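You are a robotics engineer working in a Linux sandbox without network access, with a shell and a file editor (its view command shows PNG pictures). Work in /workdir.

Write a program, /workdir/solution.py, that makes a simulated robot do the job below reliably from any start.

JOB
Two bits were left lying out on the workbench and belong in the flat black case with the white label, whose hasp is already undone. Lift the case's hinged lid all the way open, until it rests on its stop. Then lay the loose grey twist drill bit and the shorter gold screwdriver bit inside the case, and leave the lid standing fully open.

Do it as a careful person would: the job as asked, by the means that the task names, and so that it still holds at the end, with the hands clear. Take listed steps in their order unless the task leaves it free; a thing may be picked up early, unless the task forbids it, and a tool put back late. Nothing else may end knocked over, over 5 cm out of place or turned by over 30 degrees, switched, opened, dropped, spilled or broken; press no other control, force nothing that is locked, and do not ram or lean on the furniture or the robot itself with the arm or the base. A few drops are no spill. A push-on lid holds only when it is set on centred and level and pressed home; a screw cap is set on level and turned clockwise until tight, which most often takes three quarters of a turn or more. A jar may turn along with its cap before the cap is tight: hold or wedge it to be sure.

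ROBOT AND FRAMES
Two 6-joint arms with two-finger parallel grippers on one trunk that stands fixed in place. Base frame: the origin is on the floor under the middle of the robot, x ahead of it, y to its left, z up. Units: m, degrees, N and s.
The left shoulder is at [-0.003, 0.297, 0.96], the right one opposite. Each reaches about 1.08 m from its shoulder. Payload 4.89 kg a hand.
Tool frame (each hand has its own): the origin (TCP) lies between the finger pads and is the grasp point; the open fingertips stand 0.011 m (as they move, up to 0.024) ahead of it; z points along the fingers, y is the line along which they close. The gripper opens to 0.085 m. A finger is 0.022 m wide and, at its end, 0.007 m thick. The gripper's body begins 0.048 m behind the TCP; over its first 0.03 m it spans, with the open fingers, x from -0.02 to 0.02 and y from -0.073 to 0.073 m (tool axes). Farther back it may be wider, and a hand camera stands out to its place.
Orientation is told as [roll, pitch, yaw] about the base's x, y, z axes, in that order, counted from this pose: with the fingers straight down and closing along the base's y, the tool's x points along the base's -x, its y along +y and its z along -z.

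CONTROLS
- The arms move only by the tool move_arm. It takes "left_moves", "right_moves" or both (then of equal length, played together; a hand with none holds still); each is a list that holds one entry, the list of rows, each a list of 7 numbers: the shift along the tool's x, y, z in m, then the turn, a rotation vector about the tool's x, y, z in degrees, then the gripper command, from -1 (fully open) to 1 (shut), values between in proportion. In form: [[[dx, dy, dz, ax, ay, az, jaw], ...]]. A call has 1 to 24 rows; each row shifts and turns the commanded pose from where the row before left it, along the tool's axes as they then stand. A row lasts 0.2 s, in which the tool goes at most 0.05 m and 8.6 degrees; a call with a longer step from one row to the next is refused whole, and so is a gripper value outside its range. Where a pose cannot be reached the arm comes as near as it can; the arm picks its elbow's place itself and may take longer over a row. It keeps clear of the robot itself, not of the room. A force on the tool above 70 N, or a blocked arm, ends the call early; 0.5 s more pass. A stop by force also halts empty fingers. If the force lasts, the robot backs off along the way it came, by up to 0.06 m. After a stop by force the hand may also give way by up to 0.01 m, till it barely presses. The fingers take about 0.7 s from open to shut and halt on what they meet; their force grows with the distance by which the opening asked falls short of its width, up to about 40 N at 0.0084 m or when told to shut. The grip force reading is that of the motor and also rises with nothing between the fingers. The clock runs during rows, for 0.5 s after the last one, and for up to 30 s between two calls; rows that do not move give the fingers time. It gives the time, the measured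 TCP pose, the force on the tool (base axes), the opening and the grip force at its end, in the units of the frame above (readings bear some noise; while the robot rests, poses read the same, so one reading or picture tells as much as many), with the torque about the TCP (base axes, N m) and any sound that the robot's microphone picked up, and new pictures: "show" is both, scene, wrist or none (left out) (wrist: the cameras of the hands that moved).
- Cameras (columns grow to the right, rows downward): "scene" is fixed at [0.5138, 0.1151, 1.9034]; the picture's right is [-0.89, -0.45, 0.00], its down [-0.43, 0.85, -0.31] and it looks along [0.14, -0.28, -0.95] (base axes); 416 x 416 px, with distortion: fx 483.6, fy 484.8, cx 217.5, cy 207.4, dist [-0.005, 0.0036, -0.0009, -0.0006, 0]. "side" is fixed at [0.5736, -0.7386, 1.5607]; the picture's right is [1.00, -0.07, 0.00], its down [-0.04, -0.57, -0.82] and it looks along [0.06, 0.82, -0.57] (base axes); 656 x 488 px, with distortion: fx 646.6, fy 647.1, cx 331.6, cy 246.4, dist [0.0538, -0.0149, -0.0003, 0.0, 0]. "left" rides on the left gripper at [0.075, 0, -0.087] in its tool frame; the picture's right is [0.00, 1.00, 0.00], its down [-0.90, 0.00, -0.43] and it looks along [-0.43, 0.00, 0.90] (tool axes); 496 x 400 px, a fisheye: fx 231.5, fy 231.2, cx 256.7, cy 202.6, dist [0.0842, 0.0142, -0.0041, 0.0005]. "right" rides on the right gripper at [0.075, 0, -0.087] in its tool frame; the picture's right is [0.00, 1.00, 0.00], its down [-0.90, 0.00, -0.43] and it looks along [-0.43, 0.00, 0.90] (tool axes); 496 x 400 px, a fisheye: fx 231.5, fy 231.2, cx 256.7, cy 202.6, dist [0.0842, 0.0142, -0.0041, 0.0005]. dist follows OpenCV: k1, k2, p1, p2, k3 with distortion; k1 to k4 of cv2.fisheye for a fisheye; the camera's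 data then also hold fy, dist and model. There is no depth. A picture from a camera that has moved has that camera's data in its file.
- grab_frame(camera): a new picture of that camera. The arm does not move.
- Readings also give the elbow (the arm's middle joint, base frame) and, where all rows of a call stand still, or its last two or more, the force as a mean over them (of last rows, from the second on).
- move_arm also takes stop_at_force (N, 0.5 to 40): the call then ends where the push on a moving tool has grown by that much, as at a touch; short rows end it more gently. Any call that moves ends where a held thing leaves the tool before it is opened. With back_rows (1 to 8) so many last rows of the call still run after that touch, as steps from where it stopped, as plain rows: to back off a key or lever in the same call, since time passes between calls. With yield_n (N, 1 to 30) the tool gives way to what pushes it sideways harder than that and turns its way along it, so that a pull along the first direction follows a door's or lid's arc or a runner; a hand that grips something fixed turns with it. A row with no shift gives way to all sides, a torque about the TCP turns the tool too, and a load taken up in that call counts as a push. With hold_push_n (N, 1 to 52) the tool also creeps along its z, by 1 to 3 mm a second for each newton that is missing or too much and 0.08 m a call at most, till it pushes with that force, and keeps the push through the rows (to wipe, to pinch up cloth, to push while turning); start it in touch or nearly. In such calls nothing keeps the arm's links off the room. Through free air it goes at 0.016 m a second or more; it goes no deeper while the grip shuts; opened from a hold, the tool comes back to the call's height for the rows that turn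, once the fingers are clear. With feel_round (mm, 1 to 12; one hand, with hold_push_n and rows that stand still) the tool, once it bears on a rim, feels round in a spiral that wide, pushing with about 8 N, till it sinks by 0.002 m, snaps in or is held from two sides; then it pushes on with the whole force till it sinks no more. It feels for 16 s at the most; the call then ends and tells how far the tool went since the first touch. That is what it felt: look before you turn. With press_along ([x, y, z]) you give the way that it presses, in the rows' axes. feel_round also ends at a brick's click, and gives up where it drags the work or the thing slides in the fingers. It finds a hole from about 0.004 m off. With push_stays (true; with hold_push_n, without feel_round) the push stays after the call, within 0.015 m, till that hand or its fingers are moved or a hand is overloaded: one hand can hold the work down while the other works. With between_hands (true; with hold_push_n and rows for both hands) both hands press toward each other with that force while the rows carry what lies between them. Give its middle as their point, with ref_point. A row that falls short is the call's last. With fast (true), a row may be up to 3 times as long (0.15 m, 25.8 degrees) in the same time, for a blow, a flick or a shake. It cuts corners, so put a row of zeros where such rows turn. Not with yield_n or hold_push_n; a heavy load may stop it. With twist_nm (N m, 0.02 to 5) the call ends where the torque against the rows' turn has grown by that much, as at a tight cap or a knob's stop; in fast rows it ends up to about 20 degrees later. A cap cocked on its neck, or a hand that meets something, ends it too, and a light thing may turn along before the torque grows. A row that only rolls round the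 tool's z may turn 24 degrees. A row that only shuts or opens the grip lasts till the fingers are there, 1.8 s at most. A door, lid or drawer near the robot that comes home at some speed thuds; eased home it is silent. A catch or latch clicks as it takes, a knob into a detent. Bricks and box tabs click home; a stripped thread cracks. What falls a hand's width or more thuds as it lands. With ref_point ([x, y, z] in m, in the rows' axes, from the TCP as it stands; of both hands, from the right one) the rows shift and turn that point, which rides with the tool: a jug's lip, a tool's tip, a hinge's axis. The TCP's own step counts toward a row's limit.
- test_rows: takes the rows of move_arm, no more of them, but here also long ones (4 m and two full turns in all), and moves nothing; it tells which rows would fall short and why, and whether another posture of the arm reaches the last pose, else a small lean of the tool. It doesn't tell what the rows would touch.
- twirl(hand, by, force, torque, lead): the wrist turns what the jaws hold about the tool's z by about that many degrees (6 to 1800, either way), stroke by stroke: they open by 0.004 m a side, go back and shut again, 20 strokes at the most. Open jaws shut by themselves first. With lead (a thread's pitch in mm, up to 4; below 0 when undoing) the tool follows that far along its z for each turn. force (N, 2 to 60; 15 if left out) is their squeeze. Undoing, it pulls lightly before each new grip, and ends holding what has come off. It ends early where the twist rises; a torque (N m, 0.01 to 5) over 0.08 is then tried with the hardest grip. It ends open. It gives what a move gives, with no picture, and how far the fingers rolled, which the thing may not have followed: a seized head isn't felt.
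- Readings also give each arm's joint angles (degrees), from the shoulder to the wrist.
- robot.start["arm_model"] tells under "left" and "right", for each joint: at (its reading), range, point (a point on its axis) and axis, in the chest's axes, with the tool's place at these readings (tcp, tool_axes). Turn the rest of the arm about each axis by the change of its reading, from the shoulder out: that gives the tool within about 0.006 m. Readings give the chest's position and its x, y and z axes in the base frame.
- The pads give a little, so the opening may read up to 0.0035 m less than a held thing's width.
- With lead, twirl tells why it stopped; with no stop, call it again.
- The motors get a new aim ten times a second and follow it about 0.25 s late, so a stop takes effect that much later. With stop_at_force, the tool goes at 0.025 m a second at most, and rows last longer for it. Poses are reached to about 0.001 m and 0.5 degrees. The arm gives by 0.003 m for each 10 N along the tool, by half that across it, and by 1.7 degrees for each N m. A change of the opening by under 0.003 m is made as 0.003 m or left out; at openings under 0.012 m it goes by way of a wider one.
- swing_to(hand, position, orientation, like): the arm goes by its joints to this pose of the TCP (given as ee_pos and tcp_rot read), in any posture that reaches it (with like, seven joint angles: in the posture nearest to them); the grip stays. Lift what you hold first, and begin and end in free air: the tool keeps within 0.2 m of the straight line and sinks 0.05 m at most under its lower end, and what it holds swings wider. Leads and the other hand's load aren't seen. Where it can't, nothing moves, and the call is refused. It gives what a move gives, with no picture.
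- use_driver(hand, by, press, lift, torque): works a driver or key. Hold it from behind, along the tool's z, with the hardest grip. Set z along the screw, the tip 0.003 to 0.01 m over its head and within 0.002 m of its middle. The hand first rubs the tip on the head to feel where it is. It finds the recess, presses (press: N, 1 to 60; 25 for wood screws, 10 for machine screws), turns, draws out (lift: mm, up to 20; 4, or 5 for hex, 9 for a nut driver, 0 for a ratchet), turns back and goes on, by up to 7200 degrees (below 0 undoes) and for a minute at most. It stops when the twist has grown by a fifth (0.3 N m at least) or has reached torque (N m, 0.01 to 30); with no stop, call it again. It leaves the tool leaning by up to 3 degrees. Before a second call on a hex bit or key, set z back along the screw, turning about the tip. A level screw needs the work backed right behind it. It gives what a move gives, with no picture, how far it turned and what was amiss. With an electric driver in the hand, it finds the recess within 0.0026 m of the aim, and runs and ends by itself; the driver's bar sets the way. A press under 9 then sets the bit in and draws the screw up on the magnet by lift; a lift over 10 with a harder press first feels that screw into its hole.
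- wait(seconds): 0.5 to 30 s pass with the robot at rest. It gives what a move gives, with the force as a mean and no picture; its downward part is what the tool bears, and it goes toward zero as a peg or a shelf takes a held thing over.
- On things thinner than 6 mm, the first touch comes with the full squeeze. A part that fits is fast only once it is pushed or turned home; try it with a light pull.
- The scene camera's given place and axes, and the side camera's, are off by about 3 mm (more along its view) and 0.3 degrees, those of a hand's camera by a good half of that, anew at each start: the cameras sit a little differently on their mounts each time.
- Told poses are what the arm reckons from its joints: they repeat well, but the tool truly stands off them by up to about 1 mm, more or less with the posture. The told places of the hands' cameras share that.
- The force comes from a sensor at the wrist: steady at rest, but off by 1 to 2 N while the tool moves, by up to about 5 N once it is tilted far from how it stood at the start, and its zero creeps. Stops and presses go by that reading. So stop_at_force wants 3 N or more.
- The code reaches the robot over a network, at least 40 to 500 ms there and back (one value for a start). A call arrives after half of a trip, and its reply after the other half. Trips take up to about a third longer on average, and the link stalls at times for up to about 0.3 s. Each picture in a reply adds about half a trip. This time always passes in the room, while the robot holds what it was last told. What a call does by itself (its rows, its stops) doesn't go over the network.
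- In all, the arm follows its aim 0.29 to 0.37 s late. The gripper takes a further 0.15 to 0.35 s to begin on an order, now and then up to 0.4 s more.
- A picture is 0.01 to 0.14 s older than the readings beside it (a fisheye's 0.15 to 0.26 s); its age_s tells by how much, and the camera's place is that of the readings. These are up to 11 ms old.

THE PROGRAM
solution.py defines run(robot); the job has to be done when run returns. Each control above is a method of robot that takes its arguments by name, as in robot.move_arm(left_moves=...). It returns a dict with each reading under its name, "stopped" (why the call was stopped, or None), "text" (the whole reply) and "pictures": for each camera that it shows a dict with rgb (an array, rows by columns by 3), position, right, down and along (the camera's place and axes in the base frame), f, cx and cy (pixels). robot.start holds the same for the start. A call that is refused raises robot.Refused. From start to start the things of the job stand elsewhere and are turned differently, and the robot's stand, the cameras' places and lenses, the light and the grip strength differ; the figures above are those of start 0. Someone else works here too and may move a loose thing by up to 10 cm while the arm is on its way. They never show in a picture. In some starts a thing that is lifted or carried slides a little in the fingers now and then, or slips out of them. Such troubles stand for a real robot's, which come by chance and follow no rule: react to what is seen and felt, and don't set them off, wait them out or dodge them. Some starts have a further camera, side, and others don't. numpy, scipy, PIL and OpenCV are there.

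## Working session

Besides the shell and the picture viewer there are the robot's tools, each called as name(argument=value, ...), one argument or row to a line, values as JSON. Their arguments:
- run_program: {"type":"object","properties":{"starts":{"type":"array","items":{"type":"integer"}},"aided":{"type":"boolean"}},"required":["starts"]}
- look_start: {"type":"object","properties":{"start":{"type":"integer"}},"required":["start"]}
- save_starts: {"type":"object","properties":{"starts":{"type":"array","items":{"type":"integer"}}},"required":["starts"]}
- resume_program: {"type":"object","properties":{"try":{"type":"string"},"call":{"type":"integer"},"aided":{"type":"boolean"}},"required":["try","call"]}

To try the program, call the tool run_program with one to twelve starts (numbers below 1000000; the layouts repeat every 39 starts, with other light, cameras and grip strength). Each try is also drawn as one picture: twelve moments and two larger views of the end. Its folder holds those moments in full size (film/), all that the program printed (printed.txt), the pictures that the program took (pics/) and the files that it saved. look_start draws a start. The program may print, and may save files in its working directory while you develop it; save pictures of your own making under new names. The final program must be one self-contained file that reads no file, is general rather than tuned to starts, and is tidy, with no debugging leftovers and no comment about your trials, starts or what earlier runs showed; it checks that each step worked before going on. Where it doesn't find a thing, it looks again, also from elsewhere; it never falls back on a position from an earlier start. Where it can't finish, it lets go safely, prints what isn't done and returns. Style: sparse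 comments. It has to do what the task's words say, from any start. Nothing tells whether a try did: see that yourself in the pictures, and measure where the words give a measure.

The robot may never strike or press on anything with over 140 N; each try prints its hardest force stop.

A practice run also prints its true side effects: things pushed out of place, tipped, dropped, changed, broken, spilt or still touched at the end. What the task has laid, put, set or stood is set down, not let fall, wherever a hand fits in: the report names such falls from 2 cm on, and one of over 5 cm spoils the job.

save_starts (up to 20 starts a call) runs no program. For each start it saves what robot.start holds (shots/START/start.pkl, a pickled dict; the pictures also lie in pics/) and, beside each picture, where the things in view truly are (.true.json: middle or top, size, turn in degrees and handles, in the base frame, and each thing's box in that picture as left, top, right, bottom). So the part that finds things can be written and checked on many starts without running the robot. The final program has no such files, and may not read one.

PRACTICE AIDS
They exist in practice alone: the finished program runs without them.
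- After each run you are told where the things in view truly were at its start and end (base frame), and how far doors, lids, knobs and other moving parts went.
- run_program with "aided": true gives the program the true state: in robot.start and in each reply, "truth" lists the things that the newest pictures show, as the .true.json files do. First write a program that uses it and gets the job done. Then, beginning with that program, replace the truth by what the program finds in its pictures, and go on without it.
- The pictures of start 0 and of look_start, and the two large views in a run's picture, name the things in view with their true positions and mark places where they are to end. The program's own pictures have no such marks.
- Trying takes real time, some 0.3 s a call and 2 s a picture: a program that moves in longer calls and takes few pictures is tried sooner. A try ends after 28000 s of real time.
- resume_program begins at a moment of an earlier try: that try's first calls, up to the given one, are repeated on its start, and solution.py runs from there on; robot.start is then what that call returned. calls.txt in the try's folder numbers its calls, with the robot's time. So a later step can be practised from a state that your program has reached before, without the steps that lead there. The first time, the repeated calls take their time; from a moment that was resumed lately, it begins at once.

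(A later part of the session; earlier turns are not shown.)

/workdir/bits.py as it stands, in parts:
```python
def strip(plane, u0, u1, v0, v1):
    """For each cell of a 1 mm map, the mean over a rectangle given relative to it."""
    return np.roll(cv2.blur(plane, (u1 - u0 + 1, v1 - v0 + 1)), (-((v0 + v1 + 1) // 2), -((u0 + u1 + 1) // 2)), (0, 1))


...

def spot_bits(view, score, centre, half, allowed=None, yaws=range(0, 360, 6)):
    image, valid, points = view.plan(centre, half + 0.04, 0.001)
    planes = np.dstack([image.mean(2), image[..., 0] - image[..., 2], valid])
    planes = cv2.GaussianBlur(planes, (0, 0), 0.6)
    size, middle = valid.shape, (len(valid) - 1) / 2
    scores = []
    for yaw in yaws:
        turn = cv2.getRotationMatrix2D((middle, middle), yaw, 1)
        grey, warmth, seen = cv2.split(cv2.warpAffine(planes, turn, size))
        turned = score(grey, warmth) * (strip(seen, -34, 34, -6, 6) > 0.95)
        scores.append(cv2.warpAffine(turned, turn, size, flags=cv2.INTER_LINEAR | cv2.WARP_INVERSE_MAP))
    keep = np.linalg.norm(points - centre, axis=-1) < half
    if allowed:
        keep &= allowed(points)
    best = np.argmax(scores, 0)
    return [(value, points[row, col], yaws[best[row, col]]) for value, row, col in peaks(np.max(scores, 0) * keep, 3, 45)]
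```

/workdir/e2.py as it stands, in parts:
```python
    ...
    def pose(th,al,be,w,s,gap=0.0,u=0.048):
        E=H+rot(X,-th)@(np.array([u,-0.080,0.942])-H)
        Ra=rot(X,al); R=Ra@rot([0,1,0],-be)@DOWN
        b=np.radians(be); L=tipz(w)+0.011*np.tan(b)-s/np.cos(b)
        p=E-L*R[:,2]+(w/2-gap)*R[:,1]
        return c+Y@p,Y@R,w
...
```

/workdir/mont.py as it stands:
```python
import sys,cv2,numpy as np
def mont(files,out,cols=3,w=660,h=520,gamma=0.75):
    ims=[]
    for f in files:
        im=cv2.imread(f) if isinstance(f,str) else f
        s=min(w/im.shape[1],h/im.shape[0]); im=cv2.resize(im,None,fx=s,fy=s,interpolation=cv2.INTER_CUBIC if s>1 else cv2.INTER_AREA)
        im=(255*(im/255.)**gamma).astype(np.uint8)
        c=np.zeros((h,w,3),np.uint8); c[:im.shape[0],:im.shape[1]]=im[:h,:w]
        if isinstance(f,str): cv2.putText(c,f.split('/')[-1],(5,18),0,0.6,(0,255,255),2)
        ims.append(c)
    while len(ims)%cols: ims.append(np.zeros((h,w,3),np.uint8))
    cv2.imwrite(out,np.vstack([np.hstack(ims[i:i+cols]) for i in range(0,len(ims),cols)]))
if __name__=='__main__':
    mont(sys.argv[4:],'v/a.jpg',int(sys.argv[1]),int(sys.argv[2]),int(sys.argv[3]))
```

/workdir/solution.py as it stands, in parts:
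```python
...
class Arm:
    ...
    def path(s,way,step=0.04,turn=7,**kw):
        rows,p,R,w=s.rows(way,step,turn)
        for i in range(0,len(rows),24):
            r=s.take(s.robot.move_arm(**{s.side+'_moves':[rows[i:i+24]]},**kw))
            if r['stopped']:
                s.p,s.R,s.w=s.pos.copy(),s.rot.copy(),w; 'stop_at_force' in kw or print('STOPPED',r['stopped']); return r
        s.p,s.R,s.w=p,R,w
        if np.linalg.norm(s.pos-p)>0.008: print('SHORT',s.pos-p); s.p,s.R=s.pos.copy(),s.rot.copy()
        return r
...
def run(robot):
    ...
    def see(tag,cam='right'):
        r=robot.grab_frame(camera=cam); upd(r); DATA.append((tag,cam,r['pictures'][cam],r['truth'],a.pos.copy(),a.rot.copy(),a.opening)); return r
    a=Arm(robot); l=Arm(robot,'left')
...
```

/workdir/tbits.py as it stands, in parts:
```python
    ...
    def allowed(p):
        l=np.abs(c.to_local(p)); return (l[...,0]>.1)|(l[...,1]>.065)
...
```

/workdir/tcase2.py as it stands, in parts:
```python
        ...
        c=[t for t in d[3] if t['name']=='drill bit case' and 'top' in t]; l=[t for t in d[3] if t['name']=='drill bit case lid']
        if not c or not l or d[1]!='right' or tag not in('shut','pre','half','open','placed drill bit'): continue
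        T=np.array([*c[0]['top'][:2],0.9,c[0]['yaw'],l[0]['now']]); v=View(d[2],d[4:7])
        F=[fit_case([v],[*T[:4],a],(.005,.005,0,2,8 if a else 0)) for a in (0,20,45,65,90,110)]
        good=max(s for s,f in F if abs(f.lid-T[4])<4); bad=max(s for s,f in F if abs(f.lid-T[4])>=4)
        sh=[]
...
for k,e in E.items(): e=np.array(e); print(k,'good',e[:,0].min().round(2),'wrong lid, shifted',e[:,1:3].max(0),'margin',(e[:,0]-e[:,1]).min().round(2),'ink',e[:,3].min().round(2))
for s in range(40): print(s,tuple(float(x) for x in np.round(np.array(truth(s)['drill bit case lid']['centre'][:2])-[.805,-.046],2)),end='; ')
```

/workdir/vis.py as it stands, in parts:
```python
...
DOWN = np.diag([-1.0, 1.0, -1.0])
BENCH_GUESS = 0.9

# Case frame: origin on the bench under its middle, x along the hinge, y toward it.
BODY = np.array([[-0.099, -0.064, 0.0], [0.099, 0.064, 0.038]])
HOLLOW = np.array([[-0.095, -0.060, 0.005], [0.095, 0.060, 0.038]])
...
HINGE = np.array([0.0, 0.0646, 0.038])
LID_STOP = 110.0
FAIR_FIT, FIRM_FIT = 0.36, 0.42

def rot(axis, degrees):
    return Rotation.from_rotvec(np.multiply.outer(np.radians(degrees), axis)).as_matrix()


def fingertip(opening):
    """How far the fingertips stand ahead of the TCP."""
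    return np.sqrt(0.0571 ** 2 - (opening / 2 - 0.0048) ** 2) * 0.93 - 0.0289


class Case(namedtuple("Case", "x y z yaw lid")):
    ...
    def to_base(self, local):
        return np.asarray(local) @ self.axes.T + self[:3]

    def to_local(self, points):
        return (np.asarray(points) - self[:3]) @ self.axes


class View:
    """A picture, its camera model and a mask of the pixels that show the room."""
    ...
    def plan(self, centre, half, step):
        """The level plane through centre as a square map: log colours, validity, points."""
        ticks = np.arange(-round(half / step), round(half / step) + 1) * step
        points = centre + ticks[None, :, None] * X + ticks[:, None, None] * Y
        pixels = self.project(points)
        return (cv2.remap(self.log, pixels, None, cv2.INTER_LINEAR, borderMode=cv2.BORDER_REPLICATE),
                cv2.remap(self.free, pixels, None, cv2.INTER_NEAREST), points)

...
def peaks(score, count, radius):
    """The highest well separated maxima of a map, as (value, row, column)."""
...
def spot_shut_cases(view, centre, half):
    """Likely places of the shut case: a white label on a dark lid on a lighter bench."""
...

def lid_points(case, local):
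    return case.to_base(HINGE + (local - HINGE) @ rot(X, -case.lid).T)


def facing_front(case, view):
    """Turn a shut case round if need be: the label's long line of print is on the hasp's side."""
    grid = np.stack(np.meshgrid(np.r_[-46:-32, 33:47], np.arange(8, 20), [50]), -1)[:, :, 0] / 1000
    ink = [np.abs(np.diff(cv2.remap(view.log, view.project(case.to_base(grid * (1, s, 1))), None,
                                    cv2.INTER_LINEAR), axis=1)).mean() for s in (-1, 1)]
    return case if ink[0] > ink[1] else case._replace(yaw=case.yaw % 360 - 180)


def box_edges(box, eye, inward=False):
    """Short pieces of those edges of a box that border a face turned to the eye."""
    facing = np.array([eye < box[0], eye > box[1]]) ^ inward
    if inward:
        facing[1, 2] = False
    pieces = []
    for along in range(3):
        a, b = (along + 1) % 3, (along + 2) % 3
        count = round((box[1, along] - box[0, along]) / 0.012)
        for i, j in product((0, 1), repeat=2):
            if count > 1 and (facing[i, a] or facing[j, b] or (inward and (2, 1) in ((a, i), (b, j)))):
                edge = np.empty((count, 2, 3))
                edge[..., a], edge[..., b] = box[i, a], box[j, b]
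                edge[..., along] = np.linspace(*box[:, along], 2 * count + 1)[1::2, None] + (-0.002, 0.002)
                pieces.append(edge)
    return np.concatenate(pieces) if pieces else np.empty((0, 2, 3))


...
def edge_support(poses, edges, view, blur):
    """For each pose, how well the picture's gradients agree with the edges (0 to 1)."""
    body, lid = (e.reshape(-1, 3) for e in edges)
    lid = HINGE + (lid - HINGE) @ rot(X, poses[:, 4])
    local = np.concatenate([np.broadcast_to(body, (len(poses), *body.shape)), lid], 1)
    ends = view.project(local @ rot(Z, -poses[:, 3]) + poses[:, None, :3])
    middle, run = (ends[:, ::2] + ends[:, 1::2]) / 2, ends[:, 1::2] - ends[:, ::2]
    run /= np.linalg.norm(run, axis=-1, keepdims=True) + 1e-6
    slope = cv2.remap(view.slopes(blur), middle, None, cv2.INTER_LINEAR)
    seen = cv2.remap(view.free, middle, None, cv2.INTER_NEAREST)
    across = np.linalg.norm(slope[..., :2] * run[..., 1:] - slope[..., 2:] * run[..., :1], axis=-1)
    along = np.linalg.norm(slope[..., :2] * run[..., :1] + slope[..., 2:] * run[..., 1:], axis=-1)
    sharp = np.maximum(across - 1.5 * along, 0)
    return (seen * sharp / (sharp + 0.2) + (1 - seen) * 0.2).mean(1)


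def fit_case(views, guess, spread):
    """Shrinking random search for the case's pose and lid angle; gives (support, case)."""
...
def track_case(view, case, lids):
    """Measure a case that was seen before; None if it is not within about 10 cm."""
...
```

```bash
cd /workdir && python3 - <<'E'
s=open('vis.py').read()
a=s.index('def lid_points'); b=s.index('def facing_front')
s=s[:a]+s[b:]
open('vis.py','w').write(s)
s=open('bits.py').read()
s=s[:s.index('def spot_bits')]+'''BitKind = namedtuple("BitKind", "name score width faint clear slot")
BITS = (BitKind("drill bit", drill_bit_score, width=0.008, faint=0.30, clear=0.48, slot=0.03),
        BitKind("screwdriver bit", gold_bit_score, width=0.006, faint=0.18, clear=0.27, slot=-0.05))
Sighting = namedtuple("Sighting", "score point yaw")


def spot_bits(view, kind, centre, reach, yaws=range(0, 360, 6), allowed=None):
    """The best matches for a bit lying level with centre and within reach of it."""
    image, valid, points = view.plan(centre, reach + 0.05, 0.001)
    planes = cv2.GaussianBlur(np.dstack([image.mean(2), image[..., 0] - image[..., 2], valid]), (0, 0), 0.6)
    middle, scores = (len(valid) - 1) / 2, []
    for yaw in yaws:
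        turn = cv2.getRotationMatrix2D((middle, middle), float(yaw), 1)
        grey, warmth, seen = cv2.split(cv2.warpAffine(planes, turn, valid.shape))
        score = kind.score(grey, warmth) * (strip(seen, -30, 30, -6, 6) > 0.95)
        scores.append(cv2.warpAffine(score, turn, valid.shape, flags=cv2.INTER_LINEAR | cv2.WARP_INVERSE_MAP))
    keep = np.linalg.norm(points - centre, axis=-1) < reach
    if allowed:
        keep &= allowed(points)
    best = np.argmax(scores, 0)
    return [Sighting(value, points[row, col], yaws[best[row, col]])
            for value, row, col in peaks(np.where(keep, np.max(scores, 0), np.float32(-1)), 5, 40)]


def spot_again(view, kind, bit):
    return spot_bits(view, kind, bit.point, 0.007, bit.yaw + np.arange(-8, 9, 2))[0]


def agreed_bit(views, kind, centre, allowed):
    """A bit that the newest view and an earlier one show at the same place, or None."""
    best = Sighting(kind.clear, None, None)
    for bit in spot_bits(views[-1], kind, centre, 0.3, allowed=allowed):
        pair = [spot_again(views[-1], kind, bit),
                max((spot_again(view, kind, bit) for view in views[:-1]), key=lambda s: s.score)]
        mean = Sighting(*(np.mean(values, 0) for values in zip(*pair)))
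        if min(s.score for s in pair) > kind.faint and mean.score > best.score:
            best = mean
    return None if best.point is None else best
'''
open('bits.py','w').write(s)
E
cat > act.py <<'E'


class Unfinished(Exception):
    pass


class Pose(namedtuple("Pose", "point axes opening")):
    def shifted(self, vector):
        return self._replace(point=self.point + vector)

    def withdrawn(self, distance):
        return self.shifted(-distance * self.axes[:, 2])

    def at_height(self, z):
        return self.shifted((z - self.point[2]) * Z)


def leaning(sideways, forward):
    """Fingers down, then pointed so many degrees to the left and ahead."""
    return rot(X, sideways) @ rot(Y, -forward) @ DOWN


def by_case(case, point, axes=DOWN, opening=FULLY_OPEN):
    return Pose(case.to_base(point), case.axes @ axes, opening)


def on_lid_arc(case, angle, along, radius, opening):
    """The pose that puts a corner of the lower fingertip on a circle round the hinge."""
    axes = leaning(45, 25)
    corner = HINGE + rot(X, -angle) @ (along, -radius, 0)
    return by_case(case, corner - axes @ (0.011, -opening / 2, fingertip(opening)), axes, opening)


def has_moved(before, after):
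    return np.hypot(after.x - before.x, after.y - before.y) > 0.008 or abs(after.yaw - before.yaw) > 4


class Hand:
    """One arm, commanded by poses in the base frame."""

    def __init__(self, robot, side):
        self.robot, self.side = robot, side
        self.read(robot.start)
        self.aim = self.pose._replace(opening=FULLY_OPEN)

    def read(self, reply):
        turn = Rotation.from_euler("xyz", reply[f"{self.side}_tcp_rot"], degrees=True)
        self.pose = Pose(np.array(reply[f"{self.side}_ee_pos"]), turn.as_matrix() @ DOWN, reply[f"{self.side}_opening"])
        return reply

    def steps(self, way, step):
        for a, b in zip((self.aim, *way), way):
            shift, turn = b.point - a.point, Rotation.from_matrix(a.axes.T @ b.axes).as_rotvec()
            count = int(max(np.linalg.norm(shift) / step, np.degrees(np.linalg.norm(turn)) / 7) + 0.999) or 1
            for share in np.arange(1, count + 1) / count:
                yield Pose(a.point + share * shift, a.axes @ Rotation.from_rotvec(share * turn).as_matrix(), b.opening)

    def follow(self, *way, step=0.04, touch=None):
        """Go through the poses; False if a touch, a slip or the arm's reach ended it early."""
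        steps = list(self.steps(way, step))
        options = {"stop_at_force": touch} if touch else {}
        for first in range(0, len(steps), 24):
            part = steps[first:first + 24]
            rows = [np.r_[(b.point - a.point) @ a.axes, Rotation.from_matrix(a.axes.T @ b.axes).as_rotvec(degrees=True),
                          1 - 2 * b.opening / FULLY_OPEN].tolist() for a, b in zip((self.aim, *part), part)]
            reply = self.read(self.robot.move_arm(**{f"{self.side}_moves": [rows]}, **options))
            self.aim = part[-1]
            if reply["stopped"] or np.linalg.norm(self.pose.point - self.aim.point) > 0.008:
                self.aim = self.pose._replace(opening=self.aim.opening)
                return False
        return True

    def set_opening(self, opening):
        self.follow(self.aim._replace(opening=opening))

    def lower_onto(self, level):
        """Feel down with the fingertips toward a level; gives how far over it they stopped."""
        reach = fingertip(self.pose.opening)
        if self.follow(self.aim.at_height(level + reach + 0.012), step=0.003, touch=6) or self.holds_still():
            for _ in range(2):
                self.follow(self.aim.at_height(level + reach - 0.008), step=0.001, touch=4)
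                if self.pose.point[2] - reach < level + 0.005:
                    break
        gap = self.pose.point[2] - reach - level
        self.follow(self.aim.at_height(self.pose.point[2] + 0.001))
        return gap

    def holds_still(self):
        return False

    def holds(self, kind):
        return self.aim.opening == 0 and abs(self.pose.opening - kind.width) < 0.0035

    def look(self):
        reply = self.read(self.robot.grab_frame(camera=self.side))
        return View(reply["pictures"][self.side], self.pose)


class Job:
    def __init__(self, robot):
        self.robot = robot
        self.hand = Hand(robot, "right")
        self.rest = self.hand.aim
        self.case = self.first_place = self.taken_from = None

    def park_left_hand(self):
        Hand(self.robot, "left").follow(Pose(np.array([0.33, 0.27, 1.32]), DOWN, FULLY_OPEN))

    def search_views(self):
        for name in ("side", "scene"):
            if name in self.robot.start["pictures"]:
                yield View(self.robot.start["pictures"][name])
        for point, forward in (((0.50, -0.15, 1.28), 30), ((0.58, -0.02, 1.28), 20), ((0.55, -0.35, 1.30), 30)):
            self.hand.follow(Pose(np.array(point), leaning(0, forward), FULLY_OPEN))
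            yield self.hand.look()

    def find_case(self):
        for view in self.search_views():
            support, case = max(fit_case([view], guess, (0.005, 0.005, 0.008, 3, 0))
                                for _, guess in spot_shut_cases(view, np.array([0.75, 0.0, BENCH_GUESS]), 0.5))
            if support < 0.45:
                continue
            self.hand.follow(by_case(case, (-0.02, -0.05, 0.21), leaning(15, 12)))
            view = self.hand.look()
            support, case = max(fit_case([view], guess, (0.006, 0.006, 0.006, 3, 0))
                                for _, guess in spot_shut_cases(view, np.array(case[:3]), 0.2))
            if support > 0.45:
                self.case = self.first_place = facing_front(case, view)
                return
        raise Unfinished("the case was not found")

    def measure_case(self):
        """Look at the case from above, for its place and for the angle of its lid."""
        for point, lean in (((-0.10, -0.03, 0.24), (15, 15)), ((-0.05, -0.07, 0.26), (20, 15)),
                            ((-0.14, -0.01, 0.30), (5, 20))):
            self.hand.follow(by_case(self.case, point, leaning(*lean)))
            case = track_case(self.hand.look(), self.case, (0, 20, 45, 65, 90, LID_STOP))
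            if case:
                self.case = case
                return
        raise Unfinished("the case was lost from sight")

    def lift_lid_by_tab(self):
        """Slip a fingertip under the lid's tab and swing the lid two thirds of the way up."""
        def under_tab(angle):
            return on_lid_arc(self.case, angle, 0.044, 0.136 + 0.003 * max(angle, 0) / 65, 0.06)

        start = under_tab(self.case.lid - 6)
        clear = start.withdrawn(0.05).shifted(0.04 * Z)
        if self.hand.follow(clear, start.withdrawn(0.04)):
            seen = track_case(self.hand.look(), self.case, (self.case.lid,))
            if seen and not has_moved(self.case, seen):
                self.hand.follow(start, touch=6)
                if np.linalg.norm(self.hand.pose.point - start.point) < 0.008:
                    self.hand.follow(*map(under_tab, np.linspace(self.case.lid - 3, 65, 18)), under_tab(60))
                    self.case = self.case._replace(lid=63.0)
        self.hand.follow(self.hand.aim.withdrawn(0.06))

    def push_lid_to_stop(self):
        """Push on the lid's inner face until it is a little past where the stop holds it."""
        def inside(angle):
            return on_lid_arc(self.case, angle, 0.0, 0.118, FULLY_OPEN)

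        start = min(self.case.lid, 95) - 7
        if self.hand.follow(inside(start).withdrawn(0.08), inside(start), step=0.025):
            angles = np.r_[np.arange(start + 4, LID_STOP - 6, 4), np.linspace(LID_STOP - 5, LID_STOP + 2, 5)]
            self.hand.follow(*map(inside, angles))
            self.hand.follow(inside(LID_STOP - 5))
            self.case = self.case._replace(lid=LID_STOP)
        self.hand.follow(self.hand.aim.withdrawn(0.08))

    def lid_is_open(self):
        return self.case.lid > LID_STOP - 4

    def open_lid(self):
        for _ in range(7):
            if self.lid_is_open():
                return
            if self.case.lid < 50:
                self.lift_lid_by_tab()
            else:
                self.push_lid_to_stop()
            self.measure_case()
        if not self.lid_is_open():
            raise Unfinished("the lid is not fully open")

    def find_bit(self, kind):
        """Look over the bench from one place after another until two views agree on the bit."""
        def outside_case(points):
            return (np.abs(self.case.to_local(points)[..., :2]) > BODY[1, :2]).any(-1)

        views = []
        for point in SURVEY_POINTS[::1 if kind.slot < 0 else 1]:
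            self.hand.follow(Pose(self.first_place.to_base(point), DOWN, FULLY_OPEN))
            views.append(self.hand.look())
            centre = np.r_[self.hand.pose.point[:2], self.case.z + kind.width / 2]
            bit = agreed_bit(views, kind, centre, outside_case) if len(views) > 1 else None
            if bit:
                return bit
        return None

    def pick(self, kind, bit, opening, trust):
        """Take a bit by its middle and lift it; the hand's camera stays on the robot's right side."""
        hand, bench = self.hand, self.case.z
        above = Pose(bit.point, rot(Z, (bit.yaw + 55) % 180 - 55) @ DOWN, opening).at_height(bench + SAFE_HEIGHT)
        if (hand.follow(above) and hand.follow(above.at_height(bench + CARRY_HEIGHT), touch=8)
                and (trust or spot_again(hand.look(), kind, bit).score > kind.faint) and hand.lower_onto(bench) < 0.009):
            hand.set_opening(0)
            if hand.holds(kind):
                self.taken_from = hand.aim.at_height(bench + CARRY_HEIGHT)
                hand.follow(self.taken_from, step=0.012)
                if hand.holds(kind):
                    return True
            hand.set_opening(opening)
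        return False

    def lay(self, kind):
        """Carry the bit low, round the open lid, and set it down along the middle of the case."""
        hand = self.hand
        u, v, _ = self.case.to_local(hand.aim.point)
        way = [hand.aim._replace(point=self.case.to_base((u, -0.005, CARRY_HEIGHT)))] if v > 0 else []
        for slot in kind.slot + np.array([0, -0.008, 0.008, -0.016]):
            hand.follow(*way, by_case(self.case, (slot, -0.003, CARRY_HEIGHT), leaning(15, 0), 0), step=0.03)
            way = []
            if not hand.holds(kind):
                return False
            seen = track_case(hand.look(), self.case, (LID_STOP,))
            if seen and has_moved(self.case, seen):
                self.case = seen._replace(lid=self.case.lid)
                continue
            hand.follow(by_case(self.case, (slot, 0, CARRY_HEIGHT), leaning(12, 0), 0))
            gap = hand.lower_onto(self.case.z + HOLLOW[0, 2])
            if gap < 0.013 or not hand.holds(kind):
                hand.set_opening(0.02)
                hand.follow(by_case(self.case, (slot, -0.015, 0.09), leaning(18, 0), 0.02), step=0.02)
                return True
        self.put_back()
        return False

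    def put_back(self):
        self.hand.follow(self.hand.aim.at_height(self.taken_from.point[2]), self.taken_from, step=0.03)
        self.hand.lower_onto(self.case.z)
        self.hand.set_opening(0.02)

    def lies_in_case(self, kind):
        """Whether the case holds such a bit other than the ones lined up along its sides."""
        for point in ((kind.slot + 0.03, -0.03, 0.12), (0.0, -0.04, 0.17)):
            self.hand.follow(by_case(self.case, point, leaning(20, 10), 0.05))
            floor = self.case.to_base((0, 0, HOLLOW[0, 2] + kind.width / 2))
            for bit in spot_bits(self.hand.look(), kind, floor, 0.1, allowed=lambda points: (
                    np.abs(self.case.to_local(points)[..., :2]) < HOLLOW[1, :2] - 0.004).all(-1)):
                askew = abs((bit.yaw - self.case.yaw + 90) % 180 - 90) > 15
                if bit.score > kind.clear and (kind is not BITS[0] or askew or abs(self.case.to_local(bit.point)[1]) < 0.019):
                    return True
        return False

    def rise(self):
        self.hand.follow(self.hand.aim.at_height(max(self.hand.aim.point[2], self.case.z + SAFE_HEIGHT)), step=0.03)

    def stow(self, kind):
        tried = []
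        for _ in range(7):
            self.rise()
            bit = self.find_bit(kind)
            if bit is None:
                return self.lies_in_case(kind)
            misses = sum(np.linalg.norm(bit.point - point) < 0.006 for point in tried)
            tried.append(bit.point)
            if self.pick(kind, bit, 0.028 if misses < 2 else 0.018, misses > 0) and self.lay(kind) and self.lies_in_case(kind):
                return True
        return False

    def withdraw(self):
        if self.hand.aim.opening == 0 and self.hand.pose.opening > 0.003 and self.taken_from:
            self.put_back()
        if self.case:
            self.rise()
        self.hand.follow(self.hand.aim.at_height(self.rest.point[2]), self.rest)


def run(robot):
    job = Job(robot)
    undone = ["open the lid", *(f"lay the {kind.name} in the case" for kind in BITS)]
    try:
        job.park_left_hand()
        job.find_case()
        job.open_lid()
        undone.remove("open the lid")
        for kind in BITS:
            if job.stow(kind):
                undone.remove(f"lay the {kind.name} in the case")
        undone.append("leave the lid fully open")
        job.rise()
        job.measure_case()
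        job.open_lid()
        undone.pop()
    except (Unfinished, robot.Refused) as trouble:
        print("Stopped:", trouble)
    job.withdraw()
    print("Not done: " + "; ".join(undone) if undone else "Done: the lid stands open and both bits lie in the case.")
E
python3 - <<'E'
s=open('/workdir/vis.py').read()
s=s.replace("BENCH_GUESS = 0.9\n","FULLY_OPEN = 0.085\nBENCH_GUESS = 0.9\nCARRY_HEIGHT, SAFE_HEIGHT = 0.077, 0.19\n")
s=s.replace("FAIR_FIT, FIRM_FIT = 0.36, 0.42","FAIR_FIT, FIRM_FIT = 0.35, 0.39\nSURVEY_POINTS = ((-0.14, 0.01, 0.19), (-0.10, -0.10, 0.19), (-0.19, 0.06, 0.19), (-0.19, -0.08, 0.19),\n                 (-0.02, -0.12, 0.25), (-0.08, 0.0, 0.27))")
open('/workdir/vis.py','w').write(s)
E
cat > dev.py <<'E'


def _wrap(owner, name, show):
    get = owner.__getitem__ if isinstance(owner, dict) else lambda n: getattr(owner, n)
    f = get(name)
    def g(*a, **k):
        r = f(*a, **k)
        t = show(r, *a, **k)
        if t: print(t, end=' ')
        return r
    owner.__setitem__(name, g) if isinstance(owner, dict) else setattr(owner, name, g)
def _c(c): return 'None' if c is None else f'({c.x:.3f},{c.y:.3f},{c.z:.3f},{c.yaw:.0f},{c.lid:.0f})'
def _b(b): return 'None' if b is None else f'({b.score:.2f},{b.point[0]:.3f},{b.point[1]:.3f},{b.yaw:.0f})'
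_read = Hand.read
def _r(self, reply):
    self.last = reply
    return _read(self, reply)
Hand.read = _r
_wrap(Job, 'find_case', lambda r, j: 'case' + _c(j.case))
_wrap(Job, 'measure_case', lambda r, j: f'lid{j.case.lid:.0f}' + (_c(j.case) if has_moved(j.first_place, j.case) else ''))
_wrap(globals(), 'track_case', lambda r, v, c, l: 'TRACK' + _c(r) if r is None or has_moved(c, r) else '')
_wrap(globals(), 'agreed_bit', lambda r, *a: _b(r))
_wrap(globals(), 'spot_again', lambda r, v, k, b: f'h{r.score:.2f}' if v.position[2] < 1.1 else '')
_wrap(Hand, 'lower_onto', lambda r, h, l: f'gap{r*1000:.0f}')
_wrap(Hand, 'follow', lambda r, h, *w, **k: '' if r or k.get('touch') == 4 else f'STOP[{str(h.last["stopped"])[:60]} {((h.pose.point-w[-1].point)*1000).round()} op{h.pose.opening}]')
_wrap(Job, 'pick', lambda r, j, *a: f'pick={r}/{j.hand.pose.opening}')
_wrap(Job, 'lay', lambda r, *a: '' if r else 'LAYFAIL')
_wrap(Job, 'lies_in_case', lambda r, j, k: f'in={r}' + ('(2nd)' if j.hand.pose.point[2] > 1.05 else ''))
E
cat > mk.sh <<'E'
cat vis.py bits.py act.py $1 > solution.py && python3 -c "import solution" && wc -l solution.py
E
sh mk.sh dev.py
```

```text
637 solution.py
```

run_program(
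  starts=[3,35],
)

```text
start 3: the program crashed; ended at 6 s after 3 calls; force stops 0; side effects: bitcase lid was not taken as far as it goes; picture: runs/009_start3/film.png
truly, at the start (base frame, m): drill bit case lid middle [0.855, -0.046, 0.945], turned to 0.2 degrees (shut 0.0, open 110.0); drill bit middle [0.658, -0.136, 0.904], turned 118.0 degrees; drill bit case top [0.855, -0.045, 0.905], turned -22.0 degrees; driver bit middle [0.696, 0.019, 0.903], turned -91.0 degrees; long treated stud middle [0.704, 0.275, 1.101], turned -1.0 degrees; insulating tape roll middle [0.725, -0.205, 0.909], turned 0.0 degrees; exterior wood glue bottle middle [0.822, -0.355, 1.01], turned -50.0 degrees; drill bit case hasp middle [0.823, -0.124, 0.946], turned to 80.0 degrees (shut 0.0, open 80.0); maple offcut middle [0.805, -0.26, 0.906], turned -30.0 degrees; spray gun cup middle [0.823, 0.202, 0.952], turned -30.0 degrees
truly, at the end (base frame, m): drill bit case lid middle [0.855, -0.046, 0.945], turned to 0.2 degrees (shut 0.0, open 110.0); drill bit middle [0.658, -0.136, 0.904], turned 118.0 degrees; drill bit case top [0.855, -0.045, 0.905], turned -22.0 degrees; driver bit middle [0.696, 0.019, 0.903], turned -91.0 degrees; drill bit case hasp middle [0.823, -0.124, 0.946], turned to 80.0 degrees (shut 0.0, open 80.0); drill bit case middle [0.855, -0.045, 0.919], turned -22.0 degrees; insulating tape roll middle [0.725, -0.205, 0.909], turned 0.0 degrees; denim rag middle [0.938, -0.195, 0.916], its own corners [[0.954, -0.288, 0.911], [1.005, -0.135, 0.904], [0.902, -0.122, 0.931], [0.859, -0.218, 0.914]], 42% lying open; maple offcut middle [0.805, -0.26, 0.906], turned -30.0 degrees; pine offcut middle [0.81, 0.105, 0.916], turned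 -20.0 degrees; exterior wood glue bottle middle [0.822, -0.355, 1.01], turned -50.0 degrees; spray gun cup middle [0.823, 0.202, 0.952], turned -30.0 degrees; spray can cap middle [0.91, -0.36, 0.93], turned 0.0 degrees; steel hinge leaf middle [1.029, 0.118, 0.904], turned to 0.0 degrees (shut 0.0, open 175.0); screw tub middle [1.05, -0.31, 0.941], turned -50.0 degrees; steel hinge middle [1.036, 0.133, 0.906], turned -25.0 degrees
truly, parts that move: drill bit case lid turns from 0 (shut) to 110 (open) degrees: 0.2 at the start, 0.2 to 0.2 on the way, 0.2 at the end; drill bit case hasp turns from 0 (shut) to 80 (open) degrees: 80 at the start, 80 to 80 on the way, 80 at the end; steel hinge leaf turns from 0 (shut) to 175 (open) degrees: 0 at the start, 0 to 0 on the way, 0 at the end
Traceback (most recent call last):
  File "solution.py", line 595, in run
    job.find_case()
    ~~~~~~~~~~~~~^^
  File "solution.py", line 616, in g
    r = f(*a, **k)
  File "solution.py", line 433, in find_case
    view = self.hand.look()
  File "solution.py", line 404, in look
    reply = self.read(self.robot.grab_frame(camera=self.side))
  File "solution.py", line 626, in _r
    return _read(self, reply)
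  File "solution.py", line 356, in read
    turn = Rotation.from_euler("xyz", reply[f"{self.side}_tcp_rot"], degrees=True)
                                      ~~~~~^^^^^^^^^^^^^^^^^^^^^^^^
KeyError: 'right_tcp_rot'

start 35: the program crashed; ended at 6 s after 3 calls; force stops 0; side effects: bitcase lid was not taken as far as it goes; picture: runs/009_start35/film.png
truly, at the start (base frame, m): drill bit case lid middle [0.755, 0.004, 0.945], turned to 0.2 degrees (shut 0.0, open 110.0); drill bit middle [0.559, -0.097, 0.904], turned -79.0 degrees; driver bit middle [0.585, 0.092, 0.902], turned 110.0 degrees; long treated stud middle [0.604, 0.325, 1.101], turned -1.0 degrees; insulating tape roll middle [0.625, -0.155, 0.909], turned 0.0 degrees; exterior wood glue bottle middle [0.722, -0.305, 1.01], turned -50.0 degrees
truly, at the end (base frame, m): drill bit case lid middle [0.755, 0.004, 0.945], turned to 0.2 degrees (shut 0.0, open 110.0); drill bit middle [0.559, -0.097, 0.904], turned -79.0 degrees; drill bit case top [0.755, 0.005, 0.905], turned -22.0 degrees; driver bit middle [0.585, 0.092, 0.902], turned 110.0 degrees; drill bit case hasp middle [0.723, -0.074, 0.946], turned to 80.0 degrees (shut 0.0, open 80.0); drill bit case middle [0.755, 0.005, 0.919], turned -22.0 degrees; insulating tape roll middle [0.625, -0.155, 0.909], turned 0.0 degrees; denim rag middle [0.838, -0.145, 0.916], its own corners [[0.854, -0.238, 0.911], [0.905, -0.085, 0.904], [0.802, -0.072, 0.931], [0.759, -0.168, 0.914]], 42% lying open; pine offcut middle [0.71, 0.155, 0.916], turned -20.0 degrees; maple offcut middle [0.705, -0.21, 0.906], turned -30.0 degrees; exterior wood glue bottle middle [0.722, -0.305, 1.01], turned -50.0 degrees; spray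 gun cup middle [0.723, 0.252, 0.952], turned -30.0 degrees; spray can cap middle [0.81, -0.31, 0.93], turned 0.0 degrees; can cap middle [1.05, -0.155, 1.095], turned -55.0 degrees; long treated stud middle [0.604, 0.325, 1.101], turned -1.0 degrees; steel hinge middle [0.936, 0.183, 0.906], turned -25.0 degrees
truly, parts that move: drill bit case lid turns from 0 (shut) to 110 (open) degrees: 0.2 at the start, 0.2 to 0.2 on the way, 0.2 at the end; drill bit case hasp turns from 0 (shut) to 80 (open) degrees: 80 at the start, 80 to 80 on the way, 80 at the end
Traceback (most recent call last):
  File "solution.py", line 595, in run
    job.find_case()
    ~~~~~~~~~~~~~^^
  File "solution.py", line 616, in g
    r = f(*a, **k)
  File "solution.py", line 433, in find_case
    view = self.hand.look()
  File "solution.py", line 404, in look
    reply = self.read(self.robot.grab_frame(camera=self.side))
  File "solution.py", line 626, in _r
    return _read(self, reply)
  File "solution.py", line 356, in read
    turn = Rotation.from_euler("xyz", reply[f"{self.side}_tcp_rot"], degrees=True)
                                      ~~~~~^^^^^^^^^^^^^^^^^^^^^^^^
KeyError: 'right_tcp_rot'
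```

```bash
cd /workdir && python3 - <<'E'
s=open('act.py').read()
s=s.replace("""        reply = self.read(self.robot.grab_frame(camera=self.side))
        return View(reply["pictures"][self.side], self.pose)""","""        return View(self.robot.grab_frame(camera=self.side)["pictures"][self.side], self.pose)""")
s=s.replace(" or self.holds_still():",":").replace("""    def holds_still(self):
        return False

""","").replace("SURVEY_POINTS[::1 if kind.slot < 0 else 1]","SURVEY_POINTS")
open('act.py','w').write(s)
E
sh mk.sh dev.py
```

```text
633 solution.py
```

run_program(
  starts=[3,35],
)

```text
start 3: the program ran to its end; ended at 136 s after 69 calls; force stops 0; side effects: none; picture: runs/010_start3/film.png
truly, at the start (base frame, m): drill bit case lid middle [0.855, -0.046, 0.945], turned to 0.2 degrees (shut 0.0, open 110.0); drill bit middle [0.658, -0.136, 0.904], turned 118.0 degrees; drill bit case top [0.855, -0.045, 0.905], turned -22.0 degrees; driver bit middle [0.696, 0.019, 0.903], turned -91.0 degrees; long treated stud middle [0.704, 0.275, 1.101], turned -1.0 degrees; insulating tape roll middle [0.725, -0.205, 0.909], turned 0.0 degrees; exterior wood glue bottle middle [0.822, -0.355, 1.01], turned -50.0 degrees; drill bit case hasp middle [0.823, -0.124, 0.946], turned to 80.0 degrees (shut 0.0, open 80.0); maple offcut middle [0.805, -0.26, 0.906], turned -30.0 degrees; spray gun cup middle [0.823, 0.202, 0.952], turned -30.0 degrees
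truly, at the end (base frame, m): drill bit case lid middle [0.891, 0.041, 0.999], turned to 109.8 degrees (shut 0.0, open 110.0); drill bit middle [0.884, -0.053, 0.909], turned -22.0 degrees; drill bit case top [0.855, -0.045, 0.905], turned -22.0 degrees; driver bit middle [0.807, -0.022, 0.908], turned 158.0 degrees; insulating tape roll middle [0.725, -0.205, 0.909], turned 0.0 degrees; exterior wood glue bottle middle [0.822, -0.355, 1.01], turned -50.0 degrees; maple offcut middle [0.805, -0.26, 0.906], turned -30.0 degrees; long treated stud middle [0.704, 0.275, 1.101], turned -1.0 degrees
truly, parts that move: drill bit case lid turns from 0 (shut) to 110 (open) degrees: 0.2 at the start, 0.2 to 109.8 on the way, 109.8 at the end; drill bit case hasp turns from 0 (shut) to 80 (open) degrees: 80 at the start, 80 to 80 on the way, 80 at the end; steel hinge leaf turns from 0 (shut) to 175 (open) degrees: 0 at the start, 0 to 0 on the way, 0 at the end
case(0.852,-0.046,0.902,-22,0) lid63 lid109 (0.71,0.658,-0.139,118) h0.59 gap-2 pick=True/0.0081 gap-1 in=True(2nd) (0.51,0.695,0.022,90) h0.59 gap-3 pick=True/0.0063 TRACKNone gap-1 in=True lid109 Done: the lid stands open and both bits lie in the case.

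start 35: the program ran to its end; ended at 146 s after 69 calls; force stops 0; side effects: none; picture: runs/010_start35/film.png
truly, at the start (base frame, m): drill bit case lid middle [0.755, 0.004, 0.945], turned to 0.2 degrees (shut 0.0, open 110.0); drill bit middle [0.559, -0.097, 0.904], turned -79.0 degrees; driver bit middle [0.585, 0.092, 0.902], turned 110.0 degrees; long treated stud middle [0.604, 0.325, 1.101], turned -1.0 degrees; insulating tape roll middle [0.625, -0.155, 0.909], turned 0.0 degrees; exterior wood glue bottle middle [0.722, -0.305, 1.01], turned -50.0 degrees
truly, at the end (base frame, m): drill bit case lid middle [0.792, 0.092, 0.999], turned to 110.0 degrees (shut 0.0, open 110.0); drill bit middle [0.785, 0.001, 0.909], turned 157.0 degrees; drill bit case top [0.755, 0.006, 0.905], turned -23.0 degrees; driver bit middle [0.715, 0.031, 0.908], turned -22.0 degrees; long treated stud middle [0.604, 0.325, 1.101], turned -1.0 degrees; insulating tape roll middle [0.625, -0.155, 0.909], turned 0.0 degrees; exterior wood glue bottle middle [0.722, -0.305, 1.01], turned -50.0 degrees
truly, parts that move: drill bit case lid turns from 0 (shut) to 110 (open) degrees: 0.2 at the start, 0.2 to 110 on the way, 110 at the end; drill bit case hasp turns from 0 (shut) to 80 (open) degrees: 80 at the start, 80 to 80 on the way, 80 at the end
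case(0.759,0.007,0.900,-22,0) lid63 lid109 (0.76,0.562,-0.096,279) h0.69 gap0 pick=True/0.0079 gap2 in=True(2nd) (0.51,0.588,0.090,111) h0.56 gap-1 pick=True/0.0065 gap3 in=True lid109 Done: the lid stands open and both bits lie in the case.
```

```bash
cd /workdir && ls runs/010_start3/pics/*.png | tr '\n' ' ' && python3 mont.py 5 400 323 runs/010_start3/pics/0[0-9][0-9]_right.png
```

```text
runs/010_start3/pics/000_left.png runs/010_start3/pics/000_right.png runs/010_start3/pics/000_scene.png runs/010_start3/pics/000_side.png runs/010_start3/pics/004_right.png runs/010_start3/pics/006_right.png runs/010_start3/pics/013_right.png runs/010_start3/pics/021_right.png runs/010_start3/pics/025_right.png runs/010_start3/pics/027_right.png runs/010_start3/pics/032_right.png runs/010_start3/pics/041_right.png runs/010_start3/pics/050_right.png runs/010_start3/pics/053_right.png runs/010_start3/pics/056_right.png runs/010_start3/pics/059_right.png runs/010_start3/pics/064_right.png runs/010_start3/pics/073_right.png runs/010_start3/pics/083_right.png runs/010_start3/pics/086_right.png 
```

View /workdir/v/a.jpg

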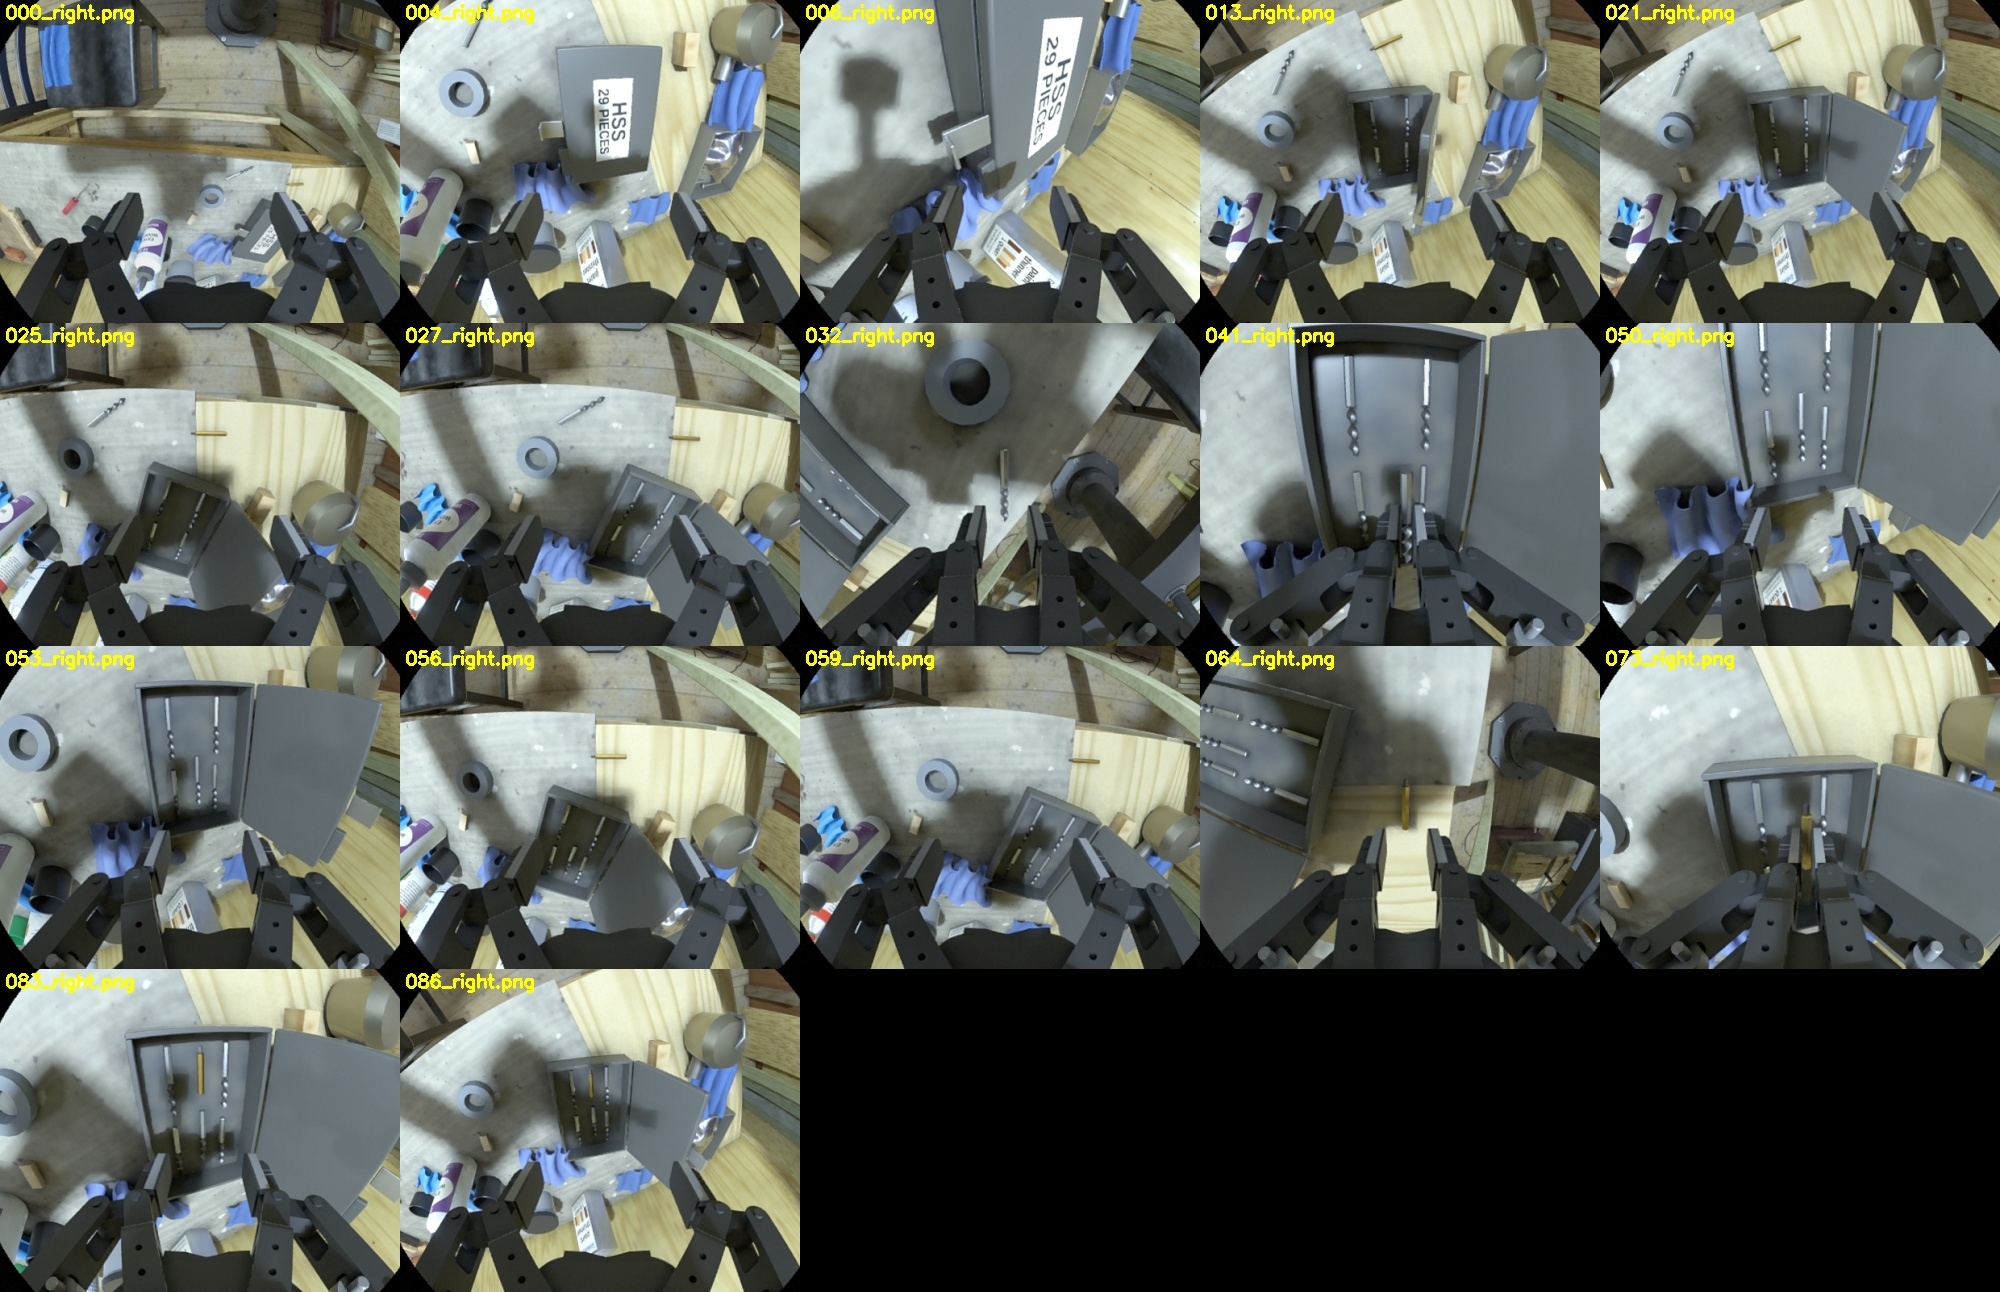

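```bash
cd /workdir && python3 - <<'E'
s=open('vis.py').read()
s=s.replace("    return (seen * sharp / (sharp + 0.2) + (1 - seen) * 0.2).mean(1)","    weight = seen + 0.25 * (1 - seen)\n    return (weight * np.where(seen > 0, sharp / (sharp + 0.2), 0.2)).sum(1) / weight.sum(1)")
open('vis.py','w').write(s)
s=open('tcase2.py').read()
s=s.replace("tag not in('shut','pre','half','open','placed drill bit')","tag not in('shut','pre','half','open','over drill bit','over driver bit')").replace("range(3)","range(5)").replace("(0,20,45,65,90,110)]","((0,20,45,65,90,110) if tag in('half','open') else (T[4],))]").replace("bad=max(s for s,f in F if abs(f.lid-T[4])>=4)","bad=max([s for s,f in F if abs(f.lid-T[4])>=4]+[0])").replace("good=max(s for s,f in F if abs(f.lid-T[4])<4)","good=max(s for s,f in F if abs(f.lid-T[4])<4 or len(F)==1)")
s=s[:s.index("for s in range(40)")]
open('tcase2.py','w').write(s)
E
python3 tcase2.py & python3 tcase.py | cut -c1-130 > /tmp/c.txt; wait; cat /tmp/c.txt
```

```text
shut good 0.54 wrong lid, shifted [0.   0.42] margin 0.54 ink 31.46
pre good 0.44 wrong lid, shifted [0.   0.44] margin 0.44 ink 0.0
half good 0.49 wrong lid, shifted [0.36 0.36] margin 0.16 ink 0.0
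open good 0.41 wrong lid, shifted [0.38 0.3 ] margin 0.09 ink 0.0
over drill bit good 0.46 wrong lid, shifted [0.5  0.32] margin 0.0 ink 0.0
over driver bit good 0.5 wrong lid, shifted [0.   0.52] margin 0.5 ink 0.0
shut right               mean [-0.88  0.16  0.12 -0.13  0.    0.56] max [3.05 2.19 3.05 0.77 0.  ] minsc 0.54
pre right                mean [-0.17 -0.51  0.47 -0.11  0.    0.48] max [2.54 2.22 2.4  0.74 0.  ] minsc 0.45
half right               mean [-1.29 -0.49 -0.44 -0.22  0.28  0.52] max [3.4  2.2  4.25 0.54 0.47] minsc 0.49
open right               mean [-0.98 -0.42 -0.95 -0.33 -1.04  0.46] max [3.71 1.83 2.65 1.28 1.58] minsc 0.42
open scene               mean [-0.61 -0.96 -1.78 -0.05  0.82  0.49] max [ 8.66 12.    9.23  2.43  4.74] minsc 0.26
over drill bit right     mean [-0.79 -0.3   0.05 -0.15 -3.79  0.5 ] max [3.05 3.45 5.12 0.49 7.62] minsc 0.47
placed drill bit right   mean [-0.4  -0.8   0.97 -0.19  1.35  0.56] max [2.85 2.34 2.62 0.57 2.36] minsc 0.53
over driver bit right    mean [-0.81  1.35 -2.06 -0.31  1.11  0.57] max [4.55 4.41 5.61 0.72 3.78] minsc 0.54
placed driver bit right  mean [ 4.21  3.91 -4.97 -0.12 -3.16  0.55] max [ 6.07  5.14  6.15  0.55 14.65] minsc 0.53
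end right                mean [-0.98 -0.08 -1.14 -0.32 -1.18  0.46] max [3.4  1.67 2.61 0.79 1.86] minsc 0.43
0.2008347511291504
```

```bash
cd /workdir && python3 - <<'E'
s=open('act.py').read()
a=s.index('    def lies_in_case'); b=s.index('    def rise')
s=s[:a]+'''    def lies_in_case(self, kind):
        """Whether the case shows such a bit in its middle lane, or askew elsewhere."""
        def within(half_width):
            return lambda points: (np.abs(self.case.to_local(points)[..., :2]) < (0.08, half_width)).all(-1)

        turns = np.arange(0, 360, 6)
        askew = turns[np.abs((turns + 90) % 180 - 90) > 15] if kind.has_lookalikes else turns
        floor = self.case.to_base((0, 0, HOLLOW[0, 2] + kind.width / 2))
        for point in ((kind.slot + 0.03, -0.03, 0.12), (0.0, -0.04, 0.17)):
            self.hand.follow(by_case(self.case, point, leaning(20, 10), 0.05))
            view = self.hand.look()
            for yaws, half_width in ((turns, 0.018), (askew, HOLLOW[1, 1])):
                if spot_bits(view, kind, floor, 0.1, self.case.yaw + yaws, within(half_width))[0].score > kind.clear:
                    return True
        return False

'''+s[b:]
s=s.replace("""            angles = np.r_[np.arange(start + 4, LID_STOP - 6, 4), np.linspace(LID_STOP - 5, LID_STOP + 2, 5)]
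            self.hand.follow(*map(inside, angles))
            self.hand.follow(inside(LID_STOP - 5))""","""            self.hand.follow(*map(inside, np.r_[np.arange(start + 4, LID_STOP - 6, 4), LID_STOP + np.arange(-5, 4, 1.4)]))
            self.hand.follow(inside(LID_STOP - 5), step=0.004)""")
s=s.replace("(slot, -0.003, CARRY_HEIGHT), leaning(15, 0)","(slot, -0.004, CARRY_HEIGHT), leaning(12, 0)")
s=s.replace("            hand.follow(by_case(self.case, (slot, 0, CARRY_HEIGHT), leaning(12, 0), 0))\n","")
s=s.replace("""        for _ in range(7):
            self.rise()
            bit""","""        for _ in range(7):
            self.rise()
            if tried:
                self.measure_case()
                self.open_lid()
            bit""")
open('act.py','w').write(s)
s=open('bits.py').read()
s=s.replace('"name score width faint clear slot"','"name score width faint clear slot has_lookalikes"').replace("slot=0.03)","slot=0.03, has_lookalikes=True)").replace("slot=-0.05)","slot=-0.05, has_lookalikes=False)")
open('bits.py','w').write(s)
E
sh mk.sh dev.py
```

```text
639 solution.py
```

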